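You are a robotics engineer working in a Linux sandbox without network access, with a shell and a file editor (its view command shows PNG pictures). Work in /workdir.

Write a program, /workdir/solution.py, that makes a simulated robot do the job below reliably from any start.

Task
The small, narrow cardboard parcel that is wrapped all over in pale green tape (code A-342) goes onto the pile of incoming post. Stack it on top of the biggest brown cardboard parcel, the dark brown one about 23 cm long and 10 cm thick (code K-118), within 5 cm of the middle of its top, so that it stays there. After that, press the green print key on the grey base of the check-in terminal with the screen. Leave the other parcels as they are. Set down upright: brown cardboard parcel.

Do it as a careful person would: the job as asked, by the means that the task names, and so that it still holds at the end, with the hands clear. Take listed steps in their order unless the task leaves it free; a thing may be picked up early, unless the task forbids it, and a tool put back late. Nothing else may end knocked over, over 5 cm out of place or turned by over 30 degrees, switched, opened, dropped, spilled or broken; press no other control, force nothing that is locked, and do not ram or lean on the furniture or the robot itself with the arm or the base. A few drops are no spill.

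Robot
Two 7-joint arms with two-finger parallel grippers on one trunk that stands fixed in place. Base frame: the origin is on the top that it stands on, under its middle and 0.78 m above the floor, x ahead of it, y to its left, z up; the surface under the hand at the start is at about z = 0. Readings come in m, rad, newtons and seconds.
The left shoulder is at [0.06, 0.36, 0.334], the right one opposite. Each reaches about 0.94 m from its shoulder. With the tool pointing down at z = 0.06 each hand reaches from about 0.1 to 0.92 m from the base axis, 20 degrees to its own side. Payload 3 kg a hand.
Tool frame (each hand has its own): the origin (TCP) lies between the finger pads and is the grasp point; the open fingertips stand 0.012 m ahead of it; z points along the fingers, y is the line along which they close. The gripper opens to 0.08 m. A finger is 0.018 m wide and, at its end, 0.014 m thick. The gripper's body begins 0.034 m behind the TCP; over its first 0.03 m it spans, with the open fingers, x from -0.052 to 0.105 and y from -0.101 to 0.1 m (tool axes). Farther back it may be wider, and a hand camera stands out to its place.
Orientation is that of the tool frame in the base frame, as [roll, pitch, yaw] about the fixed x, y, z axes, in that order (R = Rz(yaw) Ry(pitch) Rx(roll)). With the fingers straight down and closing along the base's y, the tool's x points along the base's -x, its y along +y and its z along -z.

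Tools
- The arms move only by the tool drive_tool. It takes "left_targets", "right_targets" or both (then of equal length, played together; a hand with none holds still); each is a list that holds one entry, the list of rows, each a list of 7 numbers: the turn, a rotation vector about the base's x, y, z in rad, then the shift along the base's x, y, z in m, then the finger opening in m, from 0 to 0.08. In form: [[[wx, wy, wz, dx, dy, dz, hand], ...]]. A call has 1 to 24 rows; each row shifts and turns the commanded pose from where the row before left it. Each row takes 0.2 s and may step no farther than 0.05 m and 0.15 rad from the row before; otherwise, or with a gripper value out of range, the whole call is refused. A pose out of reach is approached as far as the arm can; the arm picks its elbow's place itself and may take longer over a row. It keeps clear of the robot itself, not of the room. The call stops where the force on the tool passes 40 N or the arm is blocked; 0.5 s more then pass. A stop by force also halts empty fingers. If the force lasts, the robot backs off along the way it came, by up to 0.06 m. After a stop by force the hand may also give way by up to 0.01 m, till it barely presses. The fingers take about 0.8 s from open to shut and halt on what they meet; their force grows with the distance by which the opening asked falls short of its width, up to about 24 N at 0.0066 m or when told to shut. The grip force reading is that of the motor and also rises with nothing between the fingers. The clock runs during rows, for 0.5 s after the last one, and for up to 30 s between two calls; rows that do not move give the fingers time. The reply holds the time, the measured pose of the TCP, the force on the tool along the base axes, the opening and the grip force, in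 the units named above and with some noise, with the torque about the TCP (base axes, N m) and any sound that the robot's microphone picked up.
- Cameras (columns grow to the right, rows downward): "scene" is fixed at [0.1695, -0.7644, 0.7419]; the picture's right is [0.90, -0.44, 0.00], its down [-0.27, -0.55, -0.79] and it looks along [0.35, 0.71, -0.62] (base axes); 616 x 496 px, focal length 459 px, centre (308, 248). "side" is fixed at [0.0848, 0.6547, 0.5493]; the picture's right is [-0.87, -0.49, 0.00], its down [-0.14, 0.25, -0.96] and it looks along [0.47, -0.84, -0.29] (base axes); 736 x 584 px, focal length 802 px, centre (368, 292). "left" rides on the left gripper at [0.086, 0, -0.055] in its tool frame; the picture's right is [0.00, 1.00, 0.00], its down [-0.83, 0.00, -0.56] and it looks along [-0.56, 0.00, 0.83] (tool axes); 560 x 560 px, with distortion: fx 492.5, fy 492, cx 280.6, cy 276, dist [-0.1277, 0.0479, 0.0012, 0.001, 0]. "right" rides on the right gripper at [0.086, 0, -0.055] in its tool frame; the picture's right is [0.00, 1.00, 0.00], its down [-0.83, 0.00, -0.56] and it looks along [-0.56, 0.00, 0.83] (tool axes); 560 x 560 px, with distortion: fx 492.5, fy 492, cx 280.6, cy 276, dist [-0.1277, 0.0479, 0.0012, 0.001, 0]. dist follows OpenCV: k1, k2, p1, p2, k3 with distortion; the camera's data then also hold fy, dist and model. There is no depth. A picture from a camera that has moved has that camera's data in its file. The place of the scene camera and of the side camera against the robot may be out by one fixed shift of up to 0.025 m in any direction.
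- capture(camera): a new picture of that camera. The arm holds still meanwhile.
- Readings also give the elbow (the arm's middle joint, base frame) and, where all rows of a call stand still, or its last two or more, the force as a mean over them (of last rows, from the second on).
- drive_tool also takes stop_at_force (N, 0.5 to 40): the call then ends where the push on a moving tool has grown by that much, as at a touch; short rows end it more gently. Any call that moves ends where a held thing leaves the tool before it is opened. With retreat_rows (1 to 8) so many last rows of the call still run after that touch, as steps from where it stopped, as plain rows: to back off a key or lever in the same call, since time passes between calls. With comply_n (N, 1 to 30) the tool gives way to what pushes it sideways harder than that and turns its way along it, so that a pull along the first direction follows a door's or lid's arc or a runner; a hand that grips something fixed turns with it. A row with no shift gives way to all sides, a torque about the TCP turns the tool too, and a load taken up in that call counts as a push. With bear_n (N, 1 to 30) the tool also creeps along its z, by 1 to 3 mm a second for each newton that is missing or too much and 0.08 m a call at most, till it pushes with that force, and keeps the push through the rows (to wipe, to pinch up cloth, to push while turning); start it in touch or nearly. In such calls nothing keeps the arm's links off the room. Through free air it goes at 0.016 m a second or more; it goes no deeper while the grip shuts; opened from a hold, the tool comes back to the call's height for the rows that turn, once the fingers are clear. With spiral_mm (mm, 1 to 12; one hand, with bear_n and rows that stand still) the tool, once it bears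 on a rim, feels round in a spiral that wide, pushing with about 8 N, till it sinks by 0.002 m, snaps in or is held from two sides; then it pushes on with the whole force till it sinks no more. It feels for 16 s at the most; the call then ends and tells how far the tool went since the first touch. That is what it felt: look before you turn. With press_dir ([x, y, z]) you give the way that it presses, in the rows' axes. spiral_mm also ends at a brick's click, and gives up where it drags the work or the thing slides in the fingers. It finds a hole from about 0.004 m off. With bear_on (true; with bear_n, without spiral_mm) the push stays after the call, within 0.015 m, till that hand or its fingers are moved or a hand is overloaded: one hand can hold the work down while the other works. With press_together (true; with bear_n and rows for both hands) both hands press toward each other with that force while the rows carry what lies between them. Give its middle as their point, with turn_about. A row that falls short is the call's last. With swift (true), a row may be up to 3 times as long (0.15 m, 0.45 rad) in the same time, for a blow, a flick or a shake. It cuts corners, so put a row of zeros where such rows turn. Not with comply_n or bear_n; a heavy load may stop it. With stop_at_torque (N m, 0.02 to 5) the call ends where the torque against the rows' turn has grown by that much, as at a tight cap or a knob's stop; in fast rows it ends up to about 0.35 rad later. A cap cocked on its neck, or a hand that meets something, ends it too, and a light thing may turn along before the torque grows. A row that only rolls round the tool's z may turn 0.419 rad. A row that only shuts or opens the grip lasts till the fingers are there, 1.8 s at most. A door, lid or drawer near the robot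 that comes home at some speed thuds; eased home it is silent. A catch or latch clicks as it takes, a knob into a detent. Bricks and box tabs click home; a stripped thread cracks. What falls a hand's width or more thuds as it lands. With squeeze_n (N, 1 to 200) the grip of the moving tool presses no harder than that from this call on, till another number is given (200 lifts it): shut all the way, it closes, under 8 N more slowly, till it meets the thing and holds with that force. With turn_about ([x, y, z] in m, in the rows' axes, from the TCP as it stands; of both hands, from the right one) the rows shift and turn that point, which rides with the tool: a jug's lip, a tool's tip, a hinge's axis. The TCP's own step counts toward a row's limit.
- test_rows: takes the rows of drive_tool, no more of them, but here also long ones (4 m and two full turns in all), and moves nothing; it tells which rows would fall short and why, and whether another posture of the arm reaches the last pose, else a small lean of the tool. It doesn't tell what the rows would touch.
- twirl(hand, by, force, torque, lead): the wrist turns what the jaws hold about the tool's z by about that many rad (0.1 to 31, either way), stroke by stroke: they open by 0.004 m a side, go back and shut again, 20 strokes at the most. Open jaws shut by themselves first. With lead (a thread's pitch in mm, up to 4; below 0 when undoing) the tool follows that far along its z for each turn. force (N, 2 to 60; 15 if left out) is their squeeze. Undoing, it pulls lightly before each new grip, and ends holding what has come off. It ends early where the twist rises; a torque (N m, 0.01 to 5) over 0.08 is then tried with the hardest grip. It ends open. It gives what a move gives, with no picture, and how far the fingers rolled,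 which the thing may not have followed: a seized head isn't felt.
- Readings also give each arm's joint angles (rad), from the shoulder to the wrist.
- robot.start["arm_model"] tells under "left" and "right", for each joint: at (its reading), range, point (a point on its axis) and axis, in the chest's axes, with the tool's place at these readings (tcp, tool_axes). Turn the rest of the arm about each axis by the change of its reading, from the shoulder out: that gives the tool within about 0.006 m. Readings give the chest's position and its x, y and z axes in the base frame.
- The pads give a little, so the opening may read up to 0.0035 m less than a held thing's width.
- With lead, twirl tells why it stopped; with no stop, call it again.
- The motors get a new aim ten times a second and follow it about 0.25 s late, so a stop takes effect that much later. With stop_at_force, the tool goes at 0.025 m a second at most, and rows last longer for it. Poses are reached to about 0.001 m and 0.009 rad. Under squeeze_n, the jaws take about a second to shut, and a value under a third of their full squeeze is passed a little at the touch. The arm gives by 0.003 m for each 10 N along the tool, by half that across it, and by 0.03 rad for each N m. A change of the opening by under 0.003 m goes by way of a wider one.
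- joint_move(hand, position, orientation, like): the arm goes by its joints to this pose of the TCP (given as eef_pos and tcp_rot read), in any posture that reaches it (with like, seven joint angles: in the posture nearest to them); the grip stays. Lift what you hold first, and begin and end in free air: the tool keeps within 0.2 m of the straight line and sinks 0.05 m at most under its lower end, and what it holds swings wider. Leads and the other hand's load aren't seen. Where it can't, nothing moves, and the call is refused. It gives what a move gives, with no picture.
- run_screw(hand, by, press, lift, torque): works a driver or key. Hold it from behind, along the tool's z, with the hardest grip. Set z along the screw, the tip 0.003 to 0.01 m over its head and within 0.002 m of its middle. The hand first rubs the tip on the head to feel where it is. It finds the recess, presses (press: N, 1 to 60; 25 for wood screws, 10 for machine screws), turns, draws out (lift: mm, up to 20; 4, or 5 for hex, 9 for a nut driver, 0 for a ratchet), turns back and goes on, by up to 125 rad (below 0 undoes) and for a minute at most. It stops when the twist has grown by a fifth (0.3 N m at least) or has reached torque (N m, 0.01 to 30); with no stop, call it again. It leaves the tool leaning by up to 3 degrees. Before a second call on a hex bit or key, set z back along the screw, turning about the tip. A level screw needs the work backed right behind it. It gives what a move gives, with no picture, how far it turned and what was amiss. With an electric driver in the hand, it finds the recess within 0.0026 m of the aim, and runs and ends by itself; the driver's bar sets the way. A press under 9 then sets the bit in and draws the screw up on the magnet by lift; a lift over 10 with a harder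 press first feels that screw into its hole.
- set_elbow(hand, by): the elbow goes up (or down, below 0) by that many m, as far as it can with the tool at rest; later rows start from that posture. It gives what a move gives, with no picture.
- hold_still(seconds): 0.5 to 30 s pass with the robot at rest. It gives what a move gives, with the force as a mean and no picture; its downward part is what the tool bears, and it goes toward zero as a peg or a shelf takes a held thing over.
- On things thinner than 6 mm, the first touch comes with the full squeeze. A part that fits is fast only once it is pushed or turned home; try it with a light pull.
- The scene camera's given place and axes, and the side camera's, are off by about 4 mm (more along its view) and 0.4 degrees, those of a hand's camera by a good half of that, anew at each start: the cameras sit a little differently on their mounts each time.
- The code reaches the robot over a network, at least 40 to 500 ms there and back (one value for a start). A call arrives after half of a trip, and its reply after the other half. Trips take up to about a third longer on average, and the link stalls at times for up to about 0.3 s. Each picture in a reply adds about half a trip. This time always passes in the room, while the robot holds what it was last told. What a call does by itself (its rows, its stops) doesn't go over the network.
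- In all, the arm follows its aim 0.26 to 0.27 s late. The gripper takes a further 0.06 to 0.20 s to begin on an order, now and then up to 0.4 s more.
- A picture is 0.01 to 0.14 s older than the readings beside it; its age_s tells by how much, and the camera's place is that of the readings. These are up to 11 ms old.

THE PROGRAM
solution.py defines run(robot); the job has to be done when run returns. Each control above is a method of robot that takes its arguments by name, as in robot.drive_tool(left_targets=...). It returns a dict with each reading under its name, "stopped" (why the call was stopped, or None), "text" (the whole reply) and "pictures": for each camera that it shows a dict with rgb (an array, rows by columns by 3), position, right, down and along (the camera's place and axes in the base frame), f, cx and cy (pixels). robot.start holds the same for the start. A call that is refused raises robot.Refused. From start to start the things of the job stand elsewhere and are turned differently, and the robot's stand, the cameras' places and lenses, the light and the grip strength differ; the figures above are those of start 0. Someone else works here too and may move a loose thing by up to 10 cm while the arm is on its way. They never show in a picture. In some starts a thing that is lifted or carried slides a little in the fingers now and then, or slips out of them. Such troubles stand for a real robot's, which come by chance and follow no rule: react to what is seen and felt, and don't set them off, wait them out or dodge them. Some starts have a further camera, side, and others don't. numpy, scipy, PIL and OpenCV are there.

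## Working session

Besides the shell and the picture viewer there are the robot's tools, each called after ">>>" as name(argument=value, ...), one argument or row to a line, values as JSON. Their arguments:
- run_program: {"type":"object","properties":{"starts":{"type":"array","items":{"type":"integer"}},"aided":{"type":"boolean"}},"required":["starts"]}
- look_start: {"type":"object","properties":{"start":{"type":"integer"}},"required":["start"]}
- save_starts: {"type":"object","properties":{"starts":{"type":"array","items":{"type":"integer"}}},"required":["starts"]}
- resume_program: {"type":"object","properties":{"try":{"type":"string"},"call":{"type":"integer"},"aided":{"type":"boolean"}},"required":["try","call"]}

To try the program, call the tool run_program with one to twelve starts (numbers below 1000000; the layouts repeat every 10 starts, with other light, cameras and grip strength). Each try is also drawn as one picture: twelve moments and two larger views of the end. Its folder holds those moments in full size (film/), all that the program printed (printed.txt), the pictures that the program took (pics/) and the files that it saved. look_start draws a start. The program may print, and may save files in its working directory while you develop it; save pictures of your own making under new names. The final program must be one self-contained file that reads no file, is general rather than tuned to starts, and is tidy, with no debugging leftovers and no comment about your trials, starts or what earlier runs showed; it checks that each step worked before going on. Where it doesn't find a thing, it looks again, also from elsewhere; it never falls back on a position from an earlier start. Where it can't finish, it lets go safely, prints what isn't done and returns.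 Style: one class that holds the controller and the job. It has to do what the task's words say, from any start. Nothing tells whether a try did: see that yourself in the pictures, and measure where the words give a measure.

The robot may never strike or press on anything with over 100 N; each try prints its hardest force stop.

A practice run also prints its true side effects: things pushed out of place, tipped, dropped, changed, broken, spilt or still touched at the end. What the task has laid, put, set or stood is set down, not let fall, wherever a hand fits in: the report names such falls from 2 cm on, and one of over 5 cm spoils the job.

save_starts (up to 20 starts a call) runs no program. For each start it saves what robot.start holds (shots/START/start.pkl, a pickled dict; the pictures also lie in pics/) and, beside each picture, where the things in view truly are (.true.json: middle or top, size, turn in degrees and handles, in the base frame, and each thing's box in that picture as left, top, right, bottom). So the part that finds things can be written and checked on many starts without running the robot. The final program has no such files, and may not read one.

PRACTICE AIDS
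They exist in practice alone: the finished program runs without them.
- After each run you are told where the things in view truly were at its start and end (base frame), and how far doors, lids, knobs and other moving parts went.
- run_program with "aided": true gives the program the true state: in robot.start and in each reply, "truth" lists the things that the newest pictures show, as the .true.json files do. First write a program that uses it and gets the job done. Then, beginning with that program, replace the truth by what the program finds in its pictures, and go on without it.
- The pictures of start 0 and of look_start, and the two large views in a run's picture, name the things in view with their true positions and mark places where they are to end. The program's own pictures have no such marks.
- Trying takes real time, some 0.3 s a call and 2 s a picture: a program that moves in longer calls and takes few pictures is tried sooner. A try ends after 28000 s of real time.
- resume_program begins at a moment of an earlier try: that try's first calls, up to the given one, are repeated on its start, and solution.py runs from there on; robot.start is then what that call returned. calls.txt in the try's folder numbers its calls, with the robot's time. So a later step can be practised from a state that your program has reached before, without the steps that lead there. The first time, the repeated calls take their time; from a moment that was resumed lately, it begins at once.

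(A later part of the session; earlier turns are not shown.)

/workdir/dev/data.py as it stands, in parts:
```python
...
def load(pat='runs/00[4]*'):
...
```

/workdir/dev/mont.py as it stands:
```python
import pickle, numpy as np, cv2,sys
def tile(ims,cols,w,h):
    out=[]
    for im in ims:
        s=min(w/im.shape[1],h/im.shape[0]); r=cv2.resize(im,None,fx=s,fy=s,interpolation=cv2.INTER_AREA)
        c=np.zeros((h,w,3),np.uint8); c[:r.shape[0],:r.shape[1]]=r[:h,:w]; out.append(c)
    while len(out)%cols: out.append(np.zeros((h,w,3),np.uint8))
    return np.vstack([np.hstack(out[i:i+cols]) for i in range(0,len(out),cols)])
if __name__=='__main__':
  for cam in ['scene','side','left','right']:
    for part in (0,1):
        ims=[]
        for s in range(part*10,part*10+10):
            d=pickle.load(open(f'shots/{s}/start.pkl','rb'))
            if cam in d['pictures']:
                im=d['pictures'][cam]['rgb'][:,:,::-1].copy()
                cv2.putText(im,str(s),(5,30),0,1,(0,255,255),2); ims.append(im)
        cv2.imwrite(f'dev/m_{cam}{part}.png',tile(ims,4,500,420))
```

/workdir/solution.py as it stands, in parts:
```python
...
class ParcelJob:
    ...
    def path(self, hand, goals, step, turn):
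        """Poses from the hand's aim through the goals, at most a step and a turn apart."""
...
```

```bash
cd /workdir; cp dev/job.py solution.py; d=$(ls -d runs/*_start1290 | tail -1); echo $d; cut -c1-250 $d/log.txt | head -130
```

```text
runs/030_start1290
  TRUE g [0.32, -0.404, 0.036] -75.0 0
  TRUE b [0.607, 0.177, 0.196] -105.0 3
  TRUE k [0.532, -0.195, 0.049] 0 0
  3.1 park r 12 (0.331 -0.781 0.550) w 0.0802 F (0.0 0.1 -0.6) T (-0.04 -0.02 -0.01) q (-0.0 -0.2 -0.8 1.7 -0.2 1.6 -2.2) miss (1 -1 -0 6 4 2) 
  4.7 look_around l 4 (0.450 0.170 0.500) w 0.0799 F (-0.2 0.2 0.3) T (0.03 -0.03 0.02) q (0.4 -0.3 0.0 1.9 0.1 1.7 0.4) miss (-0 0 0 -4 1 -6) 
  look l look_around #0
  see_brown (0.600 0.173 0.249) 166 misfit 1.2 fill 1.00 ERR along -7.2 lat -3.6 z 11.5 yaw 0.6
  6.5 view_pile l 2 (0.441 0.229 0.510) w 0.0799 F (-0.8 -0.2 -0.2) T (-0.03 -0.01 0.03) q (0.3 -0.4 -0.0 2.0 0.1 1.7 0.3) miss (1 0 0 -4 1 -7) 
  look l view_pile #1
  8.5 view_pile l 3 (0.441 0.121 0.510) w 0.0799 F (0.3 -0.5 -0.2) T (0.01 -0.03 -0.01) q (0.4 -0.2 0.1 1.8 0.1 1.7 0.5) miss (1 3 1 0 -0 0) 
  look l view_pile #2
  see_brown (0.600 0.175 0.251) 165 misfit 1.0 fill 1.00 ERR along -8.6 lat -1.9 z 13.2 yaw 0.4
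  see_brown (0.600 0.173 0.248) 165 misfit 0.8 fill 1.00 ERR along -6.3 lat -4.2 z 9.6 yaw 0.0
  measure_brown (0.603 0.174 0.243) 165 misfit 1.3 fill 1.00 ERR along -4.3 lat -2.3 z 5.4 yaw -0.1
 10.9 park l 4 (0.419 0.250 0.499) w 0.0799 F (-0.1 -0.5 -0.3) T (0.00 -0.02 0.00) q (0.3 -0.4 -0.0 2.1 0.0 1.7 0.3) miss (-1 0 -1 0 1 -2) 
 14.4 look_around r 13 (0.417 -0.302 0.468) w 0.0802 F (0.1 -0.2 0.0) T (-0.01 0.02 -0.02) q (-0.1 -0.3 0.2 2.0 0.1 2.0 0.1) miss (-3 -2 -2 1 -0 -4) 
  look r look_around #3
  see_green (0.318 -0.402 0.071) 15 misfit 0.9 fill 0.98 ERR along -1.4 lat 2.4 z -0.4 yaw 0.3
 18.5 park r 13 (0.332 -0.782 0.549) w 0.0802 F (0.0 -0.2 -0.7) T (0.03 0.03 -0.01) q (-0.0 -0.2 -0.8 1.7 -0.2 1.6 -2.2) miss (2 -2 -1 2 2 -1) 
  GRASP {'hand': 'right', 'heading': 0.27, 'lean': -0.3, 'offset': 0.0, 'direct': 0.0, 'cost': 4.66} tests 16
 26.4 close_in r 11 (0.401 -0.362 0.459) w 0.0802 F (-0.4 0.1 0.1) T (0.04 -0.03 0.06) q (-0.0 -0.7 0.0 2.4 -0.0 1.5 -0.8) miss (1 -2 -1 -2 -3 -0) 
 28.6 close_in r 7 (0.335 -0.398 0.206) w 0.0802 F (0.1 -0.3 0.1) T (-0.02 -0.02 0.02) q (-0.2 -0.5 0.1 2.9 -0.1 1.0 -0.3) miss (2 -0 1 -1 -2 4) 
  look r close_in #4
  see_green (0.318 -0.404 0.071) 16 misfit 0.8 fill 1.00 ERR along -2.1 lat 1.0 z -0.3 yaw 0.9
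 30.6 close_in r 3 (0.336 -0.400 0.111) w 0.0802 F (-0.2 -0.7 -0.1) T (-0.01 0.01 -0.03) q (-0.2 -0.2 0.1 2.9 -0.1 0.7 -0.2) miss (1 -1 0 -4 -6 4) 
  look r close_in #5
  see_green (0.317 -0.404 0.071) 16 misfit 0.9 fill 1.01 ERR along -2.4 lat 0.6 z -0.2 yaw 0.8
 32.6 pick r 1 (0.334 -0.400 0.106) w 0.0802 F (-0.2 -0.2 -0.1) T (0.00 -0.02 -0.05) q (-0.2 -0.1 0.1 2.9 -0.2 0.7 -0.2) miss (1 -1 1 -0 -2 4) 
 35.7 pick r 12 (0.318 -0.406 0.052) w 0.0802 F (-0.4 0.4 -0.5) T (-0.03 -0.01 -0.06) q (-0.2 0.1 0.1 2.9 -0.3 0.4 -0.1) miss (0 -2 -1 -0 -2 4) 
 37.4 set_fingers r 1 (0.318 -0.406 0.052) w 0.0670 F (0.0 -0.6 0.0) T (0.03 -0.09 -0.05) q (-0.2 0.1 0.1 2.9 -0.3 0.4 -0.1) miss (0 -2 -1 -0 -2 4) 
 39.3 put_on_desk r 5 (0.319 -0.404 0.103) w 0.0670 F (-0.1 0.7 -1.4) T (0.00 0.04 0.04) q (-0.2 -0.2 0.1 3.0 -0.2 0.6 -0.3) miss (2 -1 -0 -0 -4 4) 
 42.4 put_on_desk r 11 (0.320 -0.241 0.077) w 0.0670 F (-0.4 0.2 -2.3) T (-0.01 0.03 -0.02) q (0.1 -0.0 0.3 2.9 0.1 0.6 0.1) miss (0 -1 -1 1 1 2) 
 45.2 set_down r 20 (0.321 -0.240 0.052) w 0.0670 F (0.3 -0.4 -1.2) T (-0.02 0.01 0.00) q (0.1 0.1 0.3 2.9 0.0 0.5 0.1) miss (1 -0 35 1 1 2) STOP stopped in row 10 (right hand): the force on the tool changed by as much as was asked; the commanded pos
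  SHORT of (0.320 -0.240 0.018 0.267 -0.300 0.000) at (0.321 -0.240 0.052 0.268 -0.299 0.002) 
 46.4 set_fingers r 1 (0.320 -0.240 0.053) w 0.0799 F (-0.1 -0.3 -0.3) T (-0.05 0.01 0.00) q (0.1 0.1 0.3 2.9 0.0 0.5 0.1) miss (-1 -0 0 0 0 0) 
 48.0 withdraw r 4 (0.338 -0.236 0.110) w 0.0799 F (-0.9 -0.4 -0.4) T (0.02 -0.05 0.00) q (0.1 -0.1 0.3 2.8 0.1 0.7 0.0) miss (0 -1 -0 0 0 0) 
 49.2 withdraw r 2 (0.326 -0.240 0.177) w 0.0799 F (-0.3 0.5 0.3) T (-0.02 -0.02 0.00) q (0.1 -0.4 0.3 2.8 0.2 0.9 0.0) miss (-2 -1 1 -1 4 0) 
  look r find_green #6
  TRUE g [0.324, -0.239, 0.036] -75.0 0
  see_green (0.321 -0.239 0.071) 15 misfit 0.8 fill 1.01 ERR along -2.8 lat 0.4 z -0.4 yaw 0.5
 52.3 park r 8 (0.401 -0.362 0.458) w 0.0799 F (-0.1 -0.2 0.3) T (0.00 0.02 0.01) q (0.1 -0.7 -0.1 2.4 -0.0 1.4 -0.7) miss (1 -2 -2 5 2 -3) 
 55.4 park r 11 (0.331 -0.780 0.550) w 0.0799 F (1.1 0.2 0.2) T (0.00 0.05 0.00) q (0.2 -0.3 -1.0 1.7 -0.3 1.6 -2.1) miss (1 -0 0 4 -4 2) 
  GRASP {'hand': 'left', 'heading': 0.27, 'lean': 0.0, 'offset': 0.0, 'direct': 1.0, 'cost': 0.43} tests 1
 58.3 close_in l 8 (0.349 -0.039 0.419) w 0.0799 F (0.6 -0.1 -0.1) T (0.01 0.01 0.00) q (0.4 -0.2 0.5 2.1 0.1 1.3 1.0) miss (-1 1 -1 -1 2 6) 
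 60.7 close_in l 8 (0.289 -0.245 0.197) w 0.0799 F (-0.2 0.4 0.2) T (0.00 -0.01 0.00) q (0.7 0.5 0.5 1.8 -0.3 0.9 1.7) miss (-4 2 2 -2 -4 6) 
  look l close_in #7
  see_green (0.321 -0.242 0.071) 16 misfit 0.8 fill 1.00 ERR along -2.8 lat -1.9 z -0.1 yaw 0.5
 62.8 close_in l 3 (0.322 -0.241 0.106) w 0.0799 F (0.4 0.3 0.6) T (0.00 -0.02 -0.02) q (0.8 0.7 0.4 1.8 -0.4 0.8 1.7) miss (1 1 1 -5 -3 2) 
  look l close_in #8
  see_green (0.322 -0.241 0.072) 15 misfit 0.9 fill 1.02 ERR along -2.3 lat -1.3 z 0.2 yaw 0.5
 64.6 pick l 1 (0.323 -0.240 0.101) w 0.0799 F (-0.6 -0.1 1.3) T (-0.01 0.00 -0.01) q (0.8 0.7 0.4 1.8 -0.4 0.8 1.7) miss (1 2 0 -4 -2 2) 
 67.6 pick l 11 (0.322 -0.240 0.046) w 0.0799 F (-0.3 -0.6 0.2) T (0.00 0.02 0.00) q (0.8 0.8 0.4 1.8 -0.4 0.7 1.7) miss (-0 1 1 -2 -2 2) 
 69.5 set_fingers l 1 (0.321 -0.241 0.046) w 0.0669 F (0.2 0.7 -0.1) T (0.03 0.05 0.06) q (0.8 0.8 0.4 1.8 -0.4 0.7 1.7) miss (-0 1 1 -4 -3 2) 
 71.1 put_on_pile l 4 (0.323 -0.243 0.127) w 0.0669 F (0.4 -0.2 -2.2) T (-0.01 0.04 -0.02) q (0.8 0.6 0.4 1.8 -0.4 0.8 1.6) miss (1 -2 1 -3 -4 4) 
 73.7 put_on_pile l 20 (0.344 -0.085 0.290) w 0.0001 F (-0.5 -0.4 -0.7) T (0.03 -0.01 -0.01) q (0.5 -0.0 0.5 2.2 0.0 0.9 1.3) heard: thud miss (-217 -224 -35 443 7 -7) STOP stopped in row 10 (left hand): the held thing left the tool; the commanded po
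  SHORT of (0.603 0.174 0.323 -0.263 0.000 0.000) at (0.344 -0.085 0.290 0.269 0.007 -0.007) 
 75.1 withdraw l 3 (0.343 -0.085 0.329) w 0.0001 F (0.3 -0.3 0.5) T (-0.01 0.00 0.00) q (0.5 -0.1 0.5 2.2 0.0 1.0 1.2) miss (-0 0 -1 0 -2 0) 
 76.8 set_fingers l 1 (0.343 -0.085 0.328) w 0.0796 F (-1.0 -0.2 0.5) T (0.00 0.01 0.00) q (0.5 -0.1 0.5 2.2 0.0 1.0 1.2) miss (-0 -0 -1 0 -2 0) 
 78.5 withdraw l 5 (0.342 -0.084 0.388) w 0.0796 F (-0.8 0.5 -0.8) T (0.02 0.02 0.01) q (0.5 -0.1 0.5 2.0 0.1 1.2 1.2) miss (-1 0 -1 0 -2 0) 
 79.7 withdraw l 2 (0.313 -0.092 0.447) w 0.0796 F (0.5 -0.3 -0.7) T (0.00 -0.01 -0.02) q (0.5 -0.2 0.5 1.9 0.1 1.3 1.3) miss (-0 0 -2 0 -2 0) 
  look l find_green #9
  TRUE g [0.316, -0.207, 0.038] -58.0 5
  see_green (0.318 -0.212 0.071) 32 misfit 0.7 fill 0.98 ERR along -1.4 lat -5.0 z -2.6 yaw -0.2
  GRASP {'hand': 'left', 'heading': -2.59, 'lean': 0.0, 'offset': 0.0, 'direct': 1.0, 'cost': 0.43} tests 1
 84.7 close_in l 13 (0.349 -0.040 0.418) w 0.0796 F (0.3 0.0 0.1) T (0.00 0.00 0.03) q (0.6 -0.2 0.3 2.1 0.1 1.3 -0.3) miss (-1 0 -2 2 2 -2) 
 88.2 close_in l 13 (0.343 -0.194 0.193) w 0.0796 F (0.2 -0.6 0.0) T (0.02 0.01 0.00) q (0.7 0.4 0.5 1.9 -0.2 0.9 -1.3) miss (-0 2 -1 -2 -0 -2) 
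  look l close_in #10
  see_green (0.321 -0.205 0.071) 33 misfit 1.1 fill 1.01 ERR along 2.8 lat -0.5 z -2.0 yaw 1.2
 90.3 close_in l 3 (0.318 -0.203 0.104) w 0.0796 F (-0.2 -0.3 0.7) T (0.02 0.01 0.03) q (0.8 0.6 0.4 1.9 -0.3 0.7 -1.2) miss (-2 1 -1 -3 -0 -4) 
  look l close_in #11
  see_green (0.321 -0.204 0.072) 33 misfit 1.2 fill 1.01 ERR along 3.6 lat 0.2 z -1.4 yaw 0.9
 92.1 pick l 1 (0.319 -0.203 0.100) w 0.0796 F (-0.4 0.2 0.2) T (-0.03 0.00 0.00) q (0.8 0.6 0.4 1.9 -0.3 0.7 -1.2) miss (-1 1 -1 1 -0 -4) 
 95.3 pick l 12 (0.319 -0.203 0.043) w 0.0796 F (-0.5 -0.5 -0.1) T (0.01 0.00 0.00) q (0.8 0.7 0.3 1.9 -0.4 0.6 -1.2) miss (-2 1 -3 1 0 -4) 
 97.3 set_fingers l 1 (0.319 -0.203 0.043) w 0.0677 F (-0.1 -0.2 1.1) T (-0.03 0.04 -0.02) q (0.8 0.7 0.4 1.9 -0.4 0.6 -1.2) miss (-2 1 -3 3 2 -6) 
 99.1 put_on_pile l 5 (0.320 -0.204 0.125) w 0.0677 F (0.2 -0.5 -2.2) T (0.02 0.01 0.03) q (0.8 0.5 0.4 1.9 -0.3 0.7 -1.2) miss (-1 1 -1 3 -0 -6) 
104.0 put_on_pile l 20 (0.481 0.072 0.326) w 0.0671 F (0.2 0.2 -1.8) T (-0.02 0.02 0.01) q (0.3 -0.1 0.3 2.2 0.0 1.0 -0.8) miss (-1 -0 -2 -2 -5 2) 
106.9 put_on_pile l 10 (0.601 0.175 0.321) w 0.0671 F (0.5 0.6 -2.3) T (0.00 -0.01 -0.01) q (0.1 0.1 0.2 2.0 -0.0 1.1 0.1) miss (-2 0 -2 -3 -4 -4) 
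111.1 watch_brown r 16 (0.475 -0.195 0.482) w 0.0799 F (-0.9 -0.2 0.4) T (0.04 0.01 0.00) q (0.3 -0.4 0.0 2.1 0.1 1.4 -0.9) miss (3 1 -1 -1 1 4) 
  look r watch_brown #12
  TRUE g [0.606, 0.173, 0.314] 75.0 1
  see_brown (0.600 0.168 0.242) 164 misfit 1.2 fill 0.99 ERR along -4.2 lat -10.1 z 4.3 yaw -0.9
115.5 set_down l 20 (0.601 0.175 0.283) w 0.0671 F (0.8 -0.1 -0.2) T (0.04 0.07 0.00) q (0.1 0.1 0.2 2.0 -0.0 1.0 0.1) miss (-2 0 18 4 -5 -4) STOP stopped in row 15 (left hand): the force on the tool changed by as much as was asked; the commanded pos
  SHORT of (0.603 0.174 0.253 -0.263 0.000 0.000) at (0.601 0.175 0.283 -0.259 -0.005 -0.004) 
117.2 set_fingers l 1 (0.602 0.175 0.283) w 0.0802 F (-0.7 0.0 0.7) T (0.03 0.01 0.02) q (0.1 0.1 0.2 2.0 -0.0 1.0 0.1) miss (1 1 -0 0 0 0) 
118.8 withdraw l 4 (0.602 0.176 0.343) w 0.0802 F (0.2 -0.3 -0.4) T (0.00 0.00 0.01) q (0.1 0.1 0.2 2.0 -0.0 1.1 0.1) miss (1 1 -0 0 2 0) 
120.0 withdraw l 2 (0.574 0.182 0.403) w 0.0802 F (-0.4 0.0 -0.3) T (-0.01 0.03 0.00) q (0.1 -0.1 0.2 1.9 0.0 1.3 0.1) miss (2 -1 0 0 2 0) 
  look l find_green #13
  TRUE g [0.606, 0.172, 0.273] 75.0 3
  see_green (0.596 0.172 0.314) 166 misfit 0.9 fill 0.99 ERR along 9.0 lat 1.6 z 5.2 yaw 0.5
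122.4 view_pile l 5 (0.444 0.230 0.502) w 0.0802 F (-1.1 0.7 -0.7) T (0.00 0.00 -0.01) q (0.1 -0.4 0.2 2.0 0.1 1.7 0.2) miss (1 0 -2 -6 10 4) 
  look l view_pile #14
124.2 view_pile l 3 (0.443 0.118 0.504) w 0.0802 F (0.5 -0.8 0.2) T (0.01 -0.01 -0.05) q (0.2 -0.2 0.3 1.8 0.1 1.7 0.5) miss (0 -2 1 -6 6 7) 
  look l view_pile #15
  see_brown (0.602 0.176 0.245) 165 misfit 1.1 fill 1.00 ERR along -5.7 lat -1.5 z 6.7 yaw 0.7
  see_brown (0.602 0.175 0.244) 165 misfit 0.7 fill 1.01 ERR along -5.6 lat -2.6 z 5.7 yaw 0.6
  measure_brown (0.602 0.175 0.243) 165 misfit 1.1 fill 1.00 ERR along -4.9 lat -2.1 z 4.7 yaw 0.6
  look_at_stack (0.595 0.171 0.312) 166 misfit 1.2 fill 0.98 ERR along 7.8 lat 2.1 z 3.2 yaw 0.6
127.0 park l 4 (0.419 0.250 0.500) w 0.0802 F (-0.7 -0.8 0.7) T (-0.02 0.00 0.03) q (0.1 -0.4 0.1 2.1 0.1 1.7 0.2) miss (-1 -0 0 -7 6 -1) 
130.4 look_around r 13 (0.421 -0.300 0.470) w 0.0799 F (0.1 0.0 -0.5) T (-0.01 0.02 -0.01) q (0.1 -0.2 0.1 1.9 0.1 2.0 0.1) miss (1 0 0 -2 2 4) 
  look r look_around #16
132.7 find_key r 5 (0.429 -0.242 0.328) w 0.0799 F (0.2 -0.4 -0.6) T (0.00 0.06 -0.03) q (0.1 -0.5 0.2 2.6 0.1 1.1 0.2) miss (-2 0 0 -1 -2 -3) 
  look r find_key #17
134.8 find_key r 4 (0.490 -0.243 0.181) w 0.0799 F (0.2 -0.5 0.5) T (0.04 0.00 0.00) q (0.1 -0.0 0.2 2.6 0.0 0.6 0.3) miss (0 0 2 -1 -2 -3) 
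  look r find_key #18
136.7 find_key r 3 (0.491 -0.153 0.178) w 0.0799 F (-0.2 0.2 -0.2) T (0.01 0.02 0.05) q (0.2 0.0 0.3 2.5 -0.0 0.6 0.5) miss (0 0 -0 -1 -0 -4) 
  look r find_key #19
  key (0.529 -0.194 0.050) ERR (-2.6 1.5 -4.0)
139.1 set_fingers r 1 (0.490 -0.153 0.178) w 0.0002 F (0.8 -0.5 -0.6) T (0.02 0.05 0.02) q (0.2 0.0 0.3 2.5 -0.0 0.6 0.5) miss (0 -0 -0 -1 -0 -1) 
141.3 press_key r 7 (0.530 -0.195 0.088) w 0.0002 F (-0.1 1.1 -0.3) T (-0.02 -0.01 0.00) q (0.1 0.3 0.2 2.4 -0.1 0.4 0.4) miss (0 -1 1 -1 -0 -1) 
145.7 press_key r 18 (0.530 -0.195 0.063) w 0.0002 F (-2.5 -0.7 4.6) T (-0.01 0.00 0.01) q (0.1 0.4 0.2 2.4 -0.2 0.4 0.5) heard: click miss (0 -1 -24 -1 -0 -1) 
148.1 press_key r 8 (0.489 -0.193 0.225) w 0.0002 F (0.0 0.0 0.2) T (-0.01 0.00 -0.01) q (0.1 -0.1 0.3 2.5 0.0 0.7 0.3) miss (-0 1 -2 1 2 -0) 
149.9 set_fingers r 1 (0.489 -0.193 0.225) w 0.0800 F (-0.4 -0.2 0.2) T (0.05 0.01 0.01) q (0.1 -0.1 0.3 2.5 0.0 0.7 0.3) miss (-0 1 -2 1 -0 -0) 
152.4 park r 8 (0.397 -0.360 0.460) w 0.0800 F (1.3 0.2 0.0) T (-0.01 0.03 0.01) q (0.1 -0.7 -0.1 2.4 -0.1 1.5 -0.6) miss (-3 0 0 3 2 2) 
155.6 park r 11 (0.328 -0.780 0.548) w 0.0800 F (0.2 -0.2 0.0) T (0.00 0.01 -0.02) q (0.2 -0.4 -1.0 1.7 -0.3 1.7 -2.1) miss (-2 -0 -2 1 -2 -4) 
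  look l find_green #20
  see_green (0.581 0.176 0.325) 165 misfit 0.8 fill 0.99 ERR along 24.1 lat 1.6 z 16.4 yaw 0.3
157.6 view_pile l 1 (0.442 0.230 0.503) w 0.0802 F (-0.1 -1.1 0.3) T (0.00 0.00 0.04) q (0.1 -0.4 0.2 2.0 0.1 1.7 0.2) miss (-0 -0 -0 -6 5 6) 
  look l view_pile #21
159.4 view_pile l 3 (0.443 0.119 0.503) w 0.0802 F (0.5 0.1 0.0) T (-0.03 0.03 -0.01) q (0.2 -0.2 0.3 1.8 0.1 1.7 0.5) miss (1 -2 1 -6 6 7) 
  look l view_pile #22
  see_brown (0.602 0.176 0.244) 165 misfit 1.1 fill 1.00 ERR along -5.5 lat -1.5 z 6.0 yaw 0.8
  see_brown (0.602 0.175 0.243) 165 misfit 0.7 fill 1.01 ERR along -5.3 lat -2.6 z 5.2 yaw 0.5
  measure_brown (0.602 0.175 0.243) 165 misfit 1.1 fill 1.00 ERR along -4.9 lat -2.3 z 4.7 yaw 0.6
  look_at_stack (0.595 0.171 0.311) 166 misfit 1.3 fill 1.00 ERR along 7.5 lat 2.2 z 2.5 yaw 0.6
```

```bash
cd /workdir; python3 - <<'E'
import cv2,sys,json,numpy as np
sys.path.insert(0,'dev')
from mont import tile
d='runs/029_start1290/pics/'
names='012 034 036 039 061 063 075 097 099 111 133 135 148 162 165 172 195 197 209'.split()
ims=[]
for n in names:
    im=cv2.imread(d+n+'_right.png'); cv2.putText(im,n,(5,35),0,1.2,(0,255,255),2); ims.append(im)
    j=json.load(open(d+n+'_right.json')); print(n,np.round(j['position'],3),np.round(j['along'],2),np.round(j['right'],2))
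cv2.imwrite('dev/v.png',tile(ims,5,280,280))
E
cat > dev/probe.py <<'E'
def run(robot):
    print(robot.start["text"][:1500])
E
cp dev/probe.py solution.py
```

```text
012 [ 0.373 -0.302  0.561] [ 0.04  0.   -1.  ] [-0.  1.  0.]
034 [ 0.271 -0.414  0.285] [ 0.28  0.08 -0.96] [-0.26  0.96  0.  ]
036 [ 0.272 -0.416  0.189] [ 0.28  0.08 -0.96] [-0.27  0.96  0.  ]
039 [ 0.27  -0.414  0.284] [ 0.28  0.08 -0.96] [-0.26  0.96  0.  ]
061 [ 0.229 -0.432  0.282] [ 0.28  0.07 -0.96] [-0.26  0.97 -0.  ]
063 [ 0.233 -0.432  0.189] [ 0.28  0.08 -0.96] [-0.26  0.96 -0.  ]
075 [ 0.222 -0.437  0.256] [ 0.28  0.08 -0.96] [-0.26  0.96  0.01]
097 [ 0.23  -0.433  0.282] [ 0.28  0.08 -0.96] [-0.26  0.96  0.01]
099 [ 0.232 -0.432  0.19 ] [ 0.28  0.08 -0.96] [-0.26  0.96  0.01]
111 [ 0.222 -0.436  0.258] [ 0.28  0.08 -0.96] [-0.26  0.96  0.01]
133 [ 0.227 -0.432  0.282] [ 0.28  0.08 -0.96] [-0.28  0.96 -0.  ]
135 [ 0.23  -0.432  0.188] [ 0.28  0.08 -0.96] [-0.28  0.96 -0.  ]
148 [ 0.233 -0.424  0.352] [ 0.29  0.08 -0.96] [-0.28  0.96 -0.  ]
162 [ 0.224 -0.434  0.282] [ 0.28  0.08 -0.96] [-0.28  0.96  0.  ]
165 [ 0.226 -0.435  0.189] [ 0.28  0.09 -0.96] [-0.28  0.96  0.  ]
172 [ 0.232 -0.43   0.308] [ 0.28  0.08 -0.96] [-0.28  0.96  0.  ]
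195 [ 0.247 -0.426  0.284] [ 0.28  0.08 -0.96] [-0.28  0.96 -0.  ]
197 [ 0.248 -0.426  0.188] [ 0.28  0.08 -0.96] [-0.28  0.96 -0.  ]
209 [ 0.297 -0.242  0.324] [ 0.28  0.08 -0.96] [-0.27  0.96 -0.  ]
```

View /workdir/dev/v.png

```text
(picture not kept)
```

```bash
cd /workdir; cp dev/job.py solution.py; md5sum solution.py
```

```text
bae3b4594e9c0505ae62306615eedf18  solution.py
```

```bash
cd /workdir; cp dev/probe.py solution.py
```

```text
(no output)
```

>>> resume_program(
  try="runs/029_start1290",
  call=60,
  aided=true,
)

```text
start 1290: the program ran to its end; ended at 58 s after 0 calls; force stops 0; side effects: box green tape is still touched; picture: runs/031_start1290/film.png
truly, at the start (base frame, m): cardboard parcel middle [0.32, -0.404, 0.036], turned -75.0 degrees; cardboard parcel middle [0.607, 0.177, 0.196], turned -105.0 degrees; print key middle [0.532, -0.195, 0.049], slid to -0.0 (shut 0.0, open 0.003); large padded mailer middle [0.584, 0.204, 0.122], turned -95.0 degrees; padded mailer middle [0.609, 0.172, 0.118], turned -95.0 degrees; parcel terminal plug middle [0.77, -0.43, 0.16], turned -90.0 degrees; feed key middle [0.555, -0.55, 0.08], slid to -0.0 (shut 0.0, open 0.003); printer lid middle [0.639, -0.52, 0.085], turned to -0.0 degrees (shut 0.0, open 105.0); dark mailing bag middle [0.52, 0.256, 0.087], turned -74.0 degrees; mode dial middle [0.548, -0.312, 0.054], turned to -40.0 degrees (shut -40.0, open 40.0)
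truly, at the end (base frame, m): cardboard parcel middle [0.257, -0.428, 0.037], turned -75.0 degrees; cardboard parcel middle [0.607, 0.177, 0.196], turned -105.0 degrees; print key middle [0.532, -0.195, 0.049], slid to -0.0 (shut 0.0, open 0.003); parcel scale middle [0.345, -0.69, 0.19], turned -90.0 degrees; mode dial middle [0.548, -0.312, 0.054], turned to -40.0 degrees (shut -40.0, open 40.0); feed key middle [0.555, -0.55, 0.08], slid to -0.0 (shut 0.0, open 0.003); undo key middle [0.532, -0.242, 0.049], slid to -0.0 (shut 0.0, open 0.003); label printer middle [0.61, -0.52, 0.039], turned -90.0 degrees; printer lid middle [0.639, -0.52, 0.085], turned to -0.0 degrees (shut 0.0, open 105.0); label roll middle [0.64, -0.52, 0.038], turned 0.0 degrees; terminal power switch middle [0.536, -0.13, 0.048], turned to 12.0 degrees (shut -12.0, open 12.0); scanner cord middle [0.33, -0.025, 0.01]; large padded mailer middle [0.584, 0.204, 0.122], turned -95.0 degrees; dark mailing bag middle [0.52, 0.256, 0.087], turned -74.0 degrees; padded mailer middle [0.609, 0.172, 0.118], turned -95.0 degrees
truly, parts that move: print key slides from 0 (shut) to 3 (open) mm: -0 at the start, -0 to -0 on the way, -0 at the end; feed key slides from 0 (shut) to 3 (open) mm: -0 at the start, -0 to -0 on the way, -0 at the end; printer lid turns from 0 (shut) to 105 (open) degrees: -0 at the start, -0 to -0 on the way, -0 at the end; mode dial turns from -40 (shut) to 40 (open) degrees: -40 at the start, -40 to -40 on the way, -40 at the end; undo key slides from 0 (shut) to 3 (open) mm: -0 at the start, -0 to -0 on the way, -0 at the end; terminal power switch turns from -12 (shut) to 12 (open) degrees: 12 at the start, 12 to 12 on the way, 12 at the end; parcel scale tare button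 slides from 0 (shut) to 2 (open) mm: -0 at the start, -0 to -0 on the way, -0 at the end
time_s: 57.4
left_eef_pos: [0.4196, 0.25, 0.4989]
left_tcp_rot: [3.14, -0.197, 3.138]
left_wrist_force: [0.3, -0.3, 1.0]
left_ft_torque: [-0.03, -0.03, -0.01]
left_gripper_width: 0.0799
left_finger_force: 0.0
left_joint angles: [0.309, -0.436, -0.031, 2.058, 0.038, 1.71, 0.281]
left_elbow: [0.0054, 0.38, 0.6533]
right_eef_pos: [0.279, -0.4215, 0.0583]
right_tcp_rot: [3.14, -0.298, -2.871]
right_wrist_force: [1.6, 0.2, -0.1]
right_ft_torque: [0.02, -0.05, -0.01]
right_gripper_width: 0.0671
right_finger_force: 39.0
right_joint angles: [0.981, -0.096, -1.335, 3.032, -0.621, 0.459, -0.009]
right_elbow: [0.121, -0.4128, 0.6533]
right hand out of reach, approached as far as the arm can: row 1 (row 1: the arm would meet the robot's body; short by 0.006 m and 0.0 rad)
right joints allow a turn about the tool's z of: [2.094, 0.0]
chest position: [-0.0, 0.0001, 0.3339]
chest axes: [[1.0, 0.0, 0.0], [0.0, 1.0, 0.0], [0.0, 0.0, 1.0]]
```

```bash
cd /workdir; cp dev/job.py solution.py; md5sum solution.py
```

```text
bae3b4594e9c0505ae62306615eedf18  solution.py
```

```bash
cd /workdir; cp dev/probe.py solution.py; cat runs/031_start1290/calls.txt | tail -5; sed -n '55,66p;86,97p;118,128p;143,149p;171,182p' runs/029_start1290/calls.txt | tr '\n' ';'
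```

```text
56 50.2 s capture
57 51.7 s drive_tool
58 54.5 s drive_tool
59 56.3 s drive_tool
60 57.4 s drive_tool
55 51.3 s drive_tool;56 51.7 s capture;57 53.1 s drive_tool;58 56.1 s drive_tool;59 58.1 s drive_tool;60 59.1 s drive_tool;61 60.4 s drive_tool;62 62.2 s drive_tool;63 64.0 s drive_tool;64 65.2 s drive_tool;65 65.5 s capture;66 68.5 s drive_tool;86 83.9 s drive_tool;87 84.2 s capture;88 85.6 s drive_tool;89 88.8 s drive_tool;90 90.7 s drive_tool;91 91.7 s drive_tool;92 93.0 s drive_tool;93 94.6 s drive_tool;94 96.2 s drive_tool;95 97.4 s drive_tool;96 97.7 s capture;97 100.7 s drive_tool;118 115.9 s capture;119 117.3 s drive_tool;120 120.1 s drive_tool;121 122.0 s drive_tool;122 123.8 s drive_tool;123 125.0 s drive_tool;124 126.4 s drive_tool;125 128.1 s drive_tool;126 129.8 s drive_tool;127 131.0 s drive_tool;128 131.2 s capture;143 147.2 s capture;144 149.0 s drive_tool;145 151.9 s drive_tool;146 153.2 s drive_tool;147 155.0 s drive_tool;148 156.2 s drive_tool;149 156.5 s capture;171 174.5 s drive_tool;172 174.7 s capture;173 176.2 s drive_tool;174 179.5 s drive_tool;175 181.4 s drive_tool;176 183.8 s drive_tool;177 187.1 s drive_tool;178 189.0 s drive_tool;179 190.7 s drive_tool;180 192.4 s drive_tool;181 193.6 s drive_tool;182 193.9 s capture;
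```

>>> resume_program(
  try="runs/029_start1290",
  call=145,
  aided=true,
)

```text
start 1290: the program ran to its end; ended at 144 s after 0 calls; force stops 1, the hardest at 40 N; side effects: box green tape is still touched; picture: runs/032_start1290/film.png
truly, at the start (base frame, m): cardboard parcel middle [0.32, -0.404, 0.036], turned -75.0 degrees; cardboard parcel middle [0.607, 0.177, 0.196], turned -105.0 degrees; print key middle [0.532, -0.195, 0.049], slid to -0.0 (shut 0.0, open 0.003); large padded mailer middle [0.584, 0.204, 0.122], turned -95.0 degrees; padded mailer middle [0.609, 0.172, 0.118], turned -95.0 degrees; parcel terminal plug middle [0.77, -0.43, 0.16], turned -90.0 degrees; feed key middle [0.555, -0.55, 0.08], slid to -0.0 (shut 0.0, open 0.003); printer lid middle [0.639, -0.52, 0.085], turned to -0.0 degrees (shut 0.0, open 105.0); dark mailing bag middle [0.52, 0.256, 0.087], turned -74.0 degrees; mode dial middle [0.548, -0.312, 0.054], turned to -40.0 degrees (shut -40.0, open 40.0)
truly, at the end (base frame, m): cardboard parcel middle [0.334, -0.237, 0.036], turned -74.0 degrees; cardboard parcel middle [0.607, 0.177, 0.196], turned -105.0 degrees; mode dial middle [0.548, -0.312, 0.054], turned to -40.0 degrees (shut -40.0, open 40.0); scanner cord middle [0.33, -0.025, 0.01]; scanner plug middle [0.635, -0.135, 0.069], turned -90.0 degrees; label printer middle [0.61, -0.52, 0.039], turned -90.0 degrees; feed key middle [0.555, -0.55, 0.08], slid to -0.0 (shut 0.0, open 0.003); label roll middle [0.64, -0.52, 0.038], turned 0.0 degrees; printer lid middle [0.639, -0.52, 0.085], turned to -0.0 degrees (shut 0.0, open 105.0); large padded mailer middle [0.584, 0.204, 0.122], turned -95.0 degrees; padded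 mailer middle [0.446, 0.16, 0.007], turned -118.0 degrees; parcel terminal cord middle [0.733, -0.416, 0.04]; dark mailing bag middle [0.52, 0.256, 0.087], turned -74.0 degrees
truly, parts that move: print key slides from 0 (shut) to 3 (open) mm: -0 at the start, -0 to -0 on the way, -0 at the end; feed key slides from 0 (shut) to 3 (open) mm: -0 at the start, -0 to -0 on the way, -0 at the end; printer lid turns from 0 (shut) to 105 (open) degrees: -0 at the start, -0 to -0 on the way, -0 at the end; mode dial turns from -40 (shut) to 40 (open) degrees: -40 at the start, -40 to -40 on the way, -40 at the end
time_s: 143.8
left_eef_pos: [0.4195, 0.2499, 0.4986]
left_tcp_rot: [3.14, -0.197, 3.138]
left_wrist_force: [0.3, -0.3, 1.0]
left_ft_torque: [-0.03, -0.03, -0.01]
left_gripper_width: 0.0799
left_finger_force: 0.0
left_joint angles: [0.307, -0.436, -0.03, 2.058, 0.04, 1.71, 0.281]
left_elbow: [0.0044, 0.38, 0.6533]
right_eef_pos: [0.3581, -0.2332, 0.0427]
right_tcp_rot: [3.137, -0.307, -2.854]
right_wrist_force: [1.5, 0.7, 0.9]
right_ft_torque: [-0.03, -0.02, 0.0]
right_gripper_width: 0.0802
right_finger_force: 0.1
right_joint angles: [1.415, 0.365, -0.883, 2.7, 0.644, 0.618, -0.367]
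right_elbow: [0.1481, -0.21, 0.6122]
right joints allow a turn about the tool's z of: [2.793, -3.665]
chest position: [-0.0, 0.0001, 0.3339]
chest axes: [[1.0, 0.0, 0.0], [0.0, 1.0, 0.0], [0.0, 0.0, 1.0]]
stops so far: 1, the hardest at 40 N
stopped in row 6 (right hand): the force on the tool changed by as much as was asked; the commanded pose now lies on the row's line, as far along as the tool got
```

```bash
cd /workdir; cp dev/job.py solution.py; md5sum solution.py
```

```text
bae3b4594e9c0505ae62306615eedf18  solution.py
```

```bash
cd /workdir; cp dev/probe.py solution.py; sed -n '57,66p;88,96p;119,128p' runs/032_start1290/calls.txt | tr '\n' ';'
```

```text
57 53.1 s drive_tool;58 56.1 s drive_tool;59 58.1 s drive_tool;60 57.4 s drive_tool;61 58.5 s drive_tool;62 59.9 s drive_tool;63 60.9 s drive_tool;64 62.6 s drive_tool;65 62.7 s capture;66 65.7 s drive_tool;88 83.0 s drive_tool;89 83.8 s drive_tool;90 85.7 s drive_tool;91 86.7 s drive_tool;92 87.6 s drive_tool;93 88.8 s drive_tool;94 89.8 s drive_tool;95 90.8 s drive_tool;96 90.9 s capture;119 111.0 s drive_tool;120 111.7 s drive_tool;121 113.5 s drive_tool;122 115.3 s drive_tool;123 118.4 s drive_tool;124 119.8 s drive_tool;125 120.9 s drive_tool;126 122.6 s drive_tool;127 123.8 s drive_tool;128 123.9 s capture;
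```

>>> resume_program(
  try="runs/029_start1290",
  call=123,
  aided=true,
)

```text
start 1290: the program ran to its end; ended at 118 s after 0 calls; force stops 1, the hardest at 40 N; side effects: none; picture: runs/033_start1290/film.png
truly, at the start (base frame, m): cardboard parcel middle [0.32, -0.404, 0.036], turned -75.0 degrees; cardboard parcel middle [0.607, 0.177, 0.196], turned -105.0 degrees; print key middle [0.532, -0.195, 0.049], slid to -0.0 (shut 0.0, open 0.003); large padded mailer middle [0.584, 0.204, 0.122], turned -95.0 degrees; padded mailer middle [0.609, 0.172, 0.118], turned -95.0 degrees; parcel terminal plug middle [0.77, -0.43, 0.16], turned -90.0 degrees; feed key middle [0.555, -0.55, 0.08], slid to -0.0 (shut 0.0, open 0.003); printer lid middle [0.639, -0.52, 0.085], turned to -0.0 degrees (shut 0.0, open 105.0); dark mailing bag middle [0.52, 0.256, 0.087], turned -74.0 degrees; mode dial middle [0.548, -0.312, 0.054], turned to -40.0 degrees (shut -40.0, open 40.0)
truly, at the end (base frame, m): cardboard parcel middle [0.285, -0.351, 0.036], turned -71.0 degrees; cardboard parcel middle [0.607, 0.177, 0.196], turned -105.0 degrees; mode dial middle [0.548, -0.312, 0.054], turned to -40.0 degrees (shut -40.0, open 40.0); scanner cord middle [0.33, -0.025, 0.01]; scanner plug middle [0.635, -0.135, 0.069], turned -90.0 degrees; feed key middle [0.555, -0.55, 0.08], slid to -0.0 (shut 0.0, open 0.003); label printer middle [0.61, -0.52, 0.039], turned -90.0 degrees; printer lid middle [0.639, -0.52, 0.085], turned to -0.0 degrees (shut 0.0, open 105.0); label roll middle [0.64, -0.52, 0.038], turned 0.0 degrees; large padded mailer middle [0.584, 0.204, 0.122], turned -95.0 degrees; parcel scale middle [0.345, -0.69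, 0.19], turned -90.0 degrees; parcel terminal cord middle [0.733, -0.416, 0.04]; dark mailing bag middle [0.52, 0.256, 0.087], turned -74.0 degrees
truly, parts that move: print key slides from 0 (shut) to 3 (open) mm: -0 at the start, -0 to -0 on the way, -0 at the end; feed key slides from 0 (shut) to 3 (open) mm: -0 at the start, -0 to -0 on the way, -0 at the end; printer lid turns from 0 (shut) to 105 (open) degrees: -0 at the start, -0 to -0 on the way, -0 at the end; mode dial turns from -40 (shut) to 40 (open) degrees: -40 at the start, -40 to -40 on the way, -40 at the end
time_s: 117.8
left_eef_pos: [0.4194, 0.25, 0.4987]
left_tcp_rot: [3.14, -0.197, 3.138]
left_wrist_force: [0.3, -0.6, 1.1]
left_ft_torque: [-0.01, -0.03, -0.02]
left_gripper_width: 0.0799
left_finger_force: 0.0
left_joint angles: [0.307, -0.438, -0.03, 2.058, 0.04, 1.71, 0.281]
left_elbow: [0.0044, 0.38, 0.6533]
right_eef_pos: [0.3411, -0.2706, 0.0922]
right_tcp_rot: [3.14, -0.307, -2.857]
right_wrist_force: [1.6, 0.1, 0.3]
right_ft_torque: [0.02, 0.0, -0.02]
right_gripper_width: 0.0002
right_finger_force: 30.0
right_joint angles: [1.515, -0.106, -1.262, 2.845, -0.175, 0.644, 0.143]
right_elbow: [0.138, -0.3718, 0.6543]
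right joints allow a turn about the tool's z of: [1.92, -4.538]
chest position: [-0.0, 0.0002, 0.3339]
chest axes: [[1.0, 0.0001, 0.0], [-0.0001, 1.0, 0.0], [0.0, 0.0, 1.0]]
stops so far: 1, the hardest at 40 N
stopped in row 10 (right hand): the held thing left the tool; the commanded pose is now the measured one
```

```bash
cd /workdir; cp dev/job.py solution.py; md5sum solution.py; cat dev/kin.py | head -60
```

```text
bae3b4594e9c0505ae62306615eedf18  solution.py
import numpy as np, pickle
from scipy.spatial.transform import Rotation as Rot
from scipy.optimize import least_squares
def rodr(a,t):
    K=np.array([[0,-a[2],a[1]],[a[2],0,-a[0]],[-a[1],a[0],0]]); return np.eye(3)+np.sin(t)*K+(1-np.cos(t))*K@K
class Arm:
    def __init__(s,st,side):
        m=st['arm_model'][side]; c=np.array(st['chest position'])
        s.at=np.array(m['at']); s.lo,s.hi=np.array(m['range']).T
        s.pt=np.array(m['point'])+c; s.ax=np.array(m['axis']); s.ax/=np.linalg.norm(s.ax,axis=1)[:,None]
        s.tcp=np.array(m['tcp'])+c; s.R=np.array(m['tool_axes']).T
    def fk(s,q):
        R=np.eye(3); t=np.zeros(3); P=[];A=[]
        for i in range(7):
            P.append(R@s.pt[i]+t); A.append(R@s.ax[i])
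            Ri=rodr(s.ax[i],q[i]-s.at[i]); t=t+R@(s.pt[i]-Ri@s.pt[i]); R=R@Ri
        return R@s.tcp+t,R@s.R,np.array(P),np.array(A)
    def ik(s,p,R,q0,margin=0.1,it=80):
        q=np.clip(q0,s.lo+margin,s.hi-margin)
        for k in range(it):
            x,M,P,A=s.fk(q)
            e=np.r_[p-x,0.3*Rot.from_matrix(R@M.T).as_rotvec()]
            if np.linalg.norm(e)<2e-4: break
            J=np.vstack([np.cross(A,x-P).T,0.3*A.T])
            free=np.ones(7,bool)
            for _ in range(3):
                Jf=J*free
                dq=Jf.T@np.linalg.solve(Jf@Jf.T+4e-4*np.eye(6),e)
                bad=((q<=s.lo+margin+1e-6)&(dq<0))|((q>=s.hi-margin-1e-6)&(dq>0))
                if not bad.any(): break
                free&=~bad
            dq*=min(1,0.3/max(np.abs(dq).max(),1e-9))
            q=np.clip(q+dq,s.lo+margin,s.hi-margin)
        return q,np.linalg.norm(e)
def tool(head,lean=0):
    # head: direction the camera faces; lean>0: fingers point toward head
    return Rot.from_euler('z',head).as_matrix()@Rot.from_euler('y',-lean).as_matrix()@np.diag([-1.,1,-1])
if __name__=='__main__':
    st=pickle.load(open('shots/0/start.pkl','rb'))
    L,Rr=Arm(st,'left'),Arm(st,'right')
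    lay=[(.32,-.404,-75,.177),(.234,-.271,-159,.227),(.26,-.291,102,.227),(.327,-.303,-102,.227),(.34,-.271,-141,.227),(.313,-.379,-157,.227),(.324,-.219,9,.227),(.285,-.417,138,.227),(.216,-.212,-166,.277),(.296,-.291,-124,.227)]
    for i,(x,y,yaw,by) in enumerate(lay):
        print('start',i)
        for nm,A in(('L',L),('R',Rr)):
            for fl in (0,180):
                h=(yaw+90+fl+180)%360-180
                out=[]
                for lean in(-30,-15,0,15,30):
                    q,e=A.ik(np.array([x,y,.048]),tool(np.radians(h),np.radians(lean)),A.at)
                    out.append('%3d:%s'%(lean,'ok q4=%.2f q7=%5.2f'%(q[3],q[6]) if e<1e-3 else 'no %.3f          '%e))
                print('  ',nm,'%4d'%h,' '.join(out))
    for by in(.177,.227,.277):
        for lean in(0,15,25,30,40):
            print(by,lean,[round(Rr.ik(np.array([.607,by,z]),tool(np.arctan2(by+.36,.547),np.radians(lean)),Rr.at)[1],3) for z in(.29,.34)])
```

```bash
cd /workdir; cp dev/probe.py solution.py
```

```text
(no output)
```

>>> resume_program(
  try="runs/029_start1290",
  call=61,
  aided=true,
)

```text
start 1290: the program ran to its end; ended at 59 s after 0 calls; force stops 0; side effects: box green tape is still touched; picture: runs/034_start1290/film.png
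truly, at the start (base frame, m): cardboard parcel middle [0.32, -0.404, 0.036], turned -75.0 degrees; cardboard parcel middle [0.607, 0.177, 0.196], turned -105.0 degrees; print key middle [0.532, -0.195, 0.049], slid to -0.0 (shut 0.0, open 0.003); large padded mailer middle [0.584, 0.204, 0.122], turned -95.0 degrees; padded mailer middle [0.609, 0.172, 0.118], turned -95.0 degrees; parcel terminal plug middle [0.77, -0.43, 0.16], turned -90.0 degrees; feed key middle [0.555, -0.55, 0.08], slid to -0.0 (shut 0.0, open 0.003); printer lid middle [0.639, -0.52, 0.085], turned to -0.0 degrees (shut 0.0, open 105.0); dark mailing bag middle [0.52, 0.256, 0.087], turned -74.0 degrees; mode dial middle [0.548, -0.312, 0.054], turned to -40.0 degrees (shut -40.0, open 40.0)
truly, at the end (base frame, m): cardboard parcel middle [0.257, -0.427, 0.036], turned -75.0 degrees; cardboard parcel middle [0.607, 0.177, 0.196], turned -105.0 degrees; parcel scale middle [0.345, -0.69, 0.19], turned -90.0 degrees; mode dial middle [0.548, -0.312, 0.054], turned to -40.0 degrees (shut -40.0, open 40.0); feed key middle [0.555, -0.55, 0.08], slid to -0.0 (shut 0.0, open 0.003); label printer middle [0.61, -0.52, 0.039], turned -90.0 degrees; printer lid middle [0.639, -0.52, 0.085], turned to -0.0 degrees (shut 0.0, open 105.0); label roll middle [0.64, -0.52, 0.038], turned 0.0 degrees; scanner cord middle [0.33, -0.025, 0.01]; large padded mailer middle [0.584, 0.204, 0.122], turned -95.0 degrees; dark mailing bag middle [0.52, 0.256, 0.087], turned -74.0 degrees
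truly, parts that move: print key slides from 0 (shut) to 3 (open) mm: -0 at the start, -0 to -0 on the way, -0 at the end; feed key slides from 0 (shut) to 3 (open) mm: -0 at the start, -0 to -0 on the way, -0 at the end; printer lid turns from 0 (shut) to 105 (open) degrees: -0 at the start, -0 to -0 on the way, -0 at the end; mode dial turns from -40 (shut) to 40 (open) degrees: -40 at the start, -40 to -40 on the way, -40 at the end
time_s: 58.5
left_eef_pos: [0.4195, 0.2501, 0.4989]
left_tcp_rot: [3.14, -0.197, 3.138]
left_wrist_force: [0.4, -0.1, 0.9]
left_ft_torque: [-0.04, -0.02, -0.01]
left_gripper_width: 0.0799
left_finger_force: 0.0
left_joint angles: [0.309, -0.436, -0.031, 2.058, 0.038, 1.71, 0.281]
left_elbow: [0.0054, 0.38, 0.6533]
right_eef_pos: [0.2789, -0.4212, 0.0566]
right_tcp_rot: [3.14, -0.298, -2.873]
right_wrist_force: [1.0, 0.3, 1.0]
right_ft_torque: [-0.04, -0.3, 0.01]
right_gripper_width: 0.0671
right_finger_force: 39.0
right_joint angles: [1.054, -0.084, -1.401, 3.032, -0.607, 0.447, -0.016]
right_elbow: [0.124, -0.4098, 0.6533]
right hand out of reach, approached as far as the arm can: row 2 (row 2: the arm would meet the robot's body; short by 0.003 m and 0.0 rad)
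right joints allow a turn about the tool's z of: [2.094, 0.0]
chest position: [-0.0, 0.0001, 0.3339]
chest axes: [[1.0, 0.0, 0.0], [0.0, 1.0, 0.0], [0.0, 0.0, 1.0]]
stopped in row 2 (right hand): the force on the tool changed by as much as was asked; the commanded pose now lies on the row's line, as far along as the tool got
```

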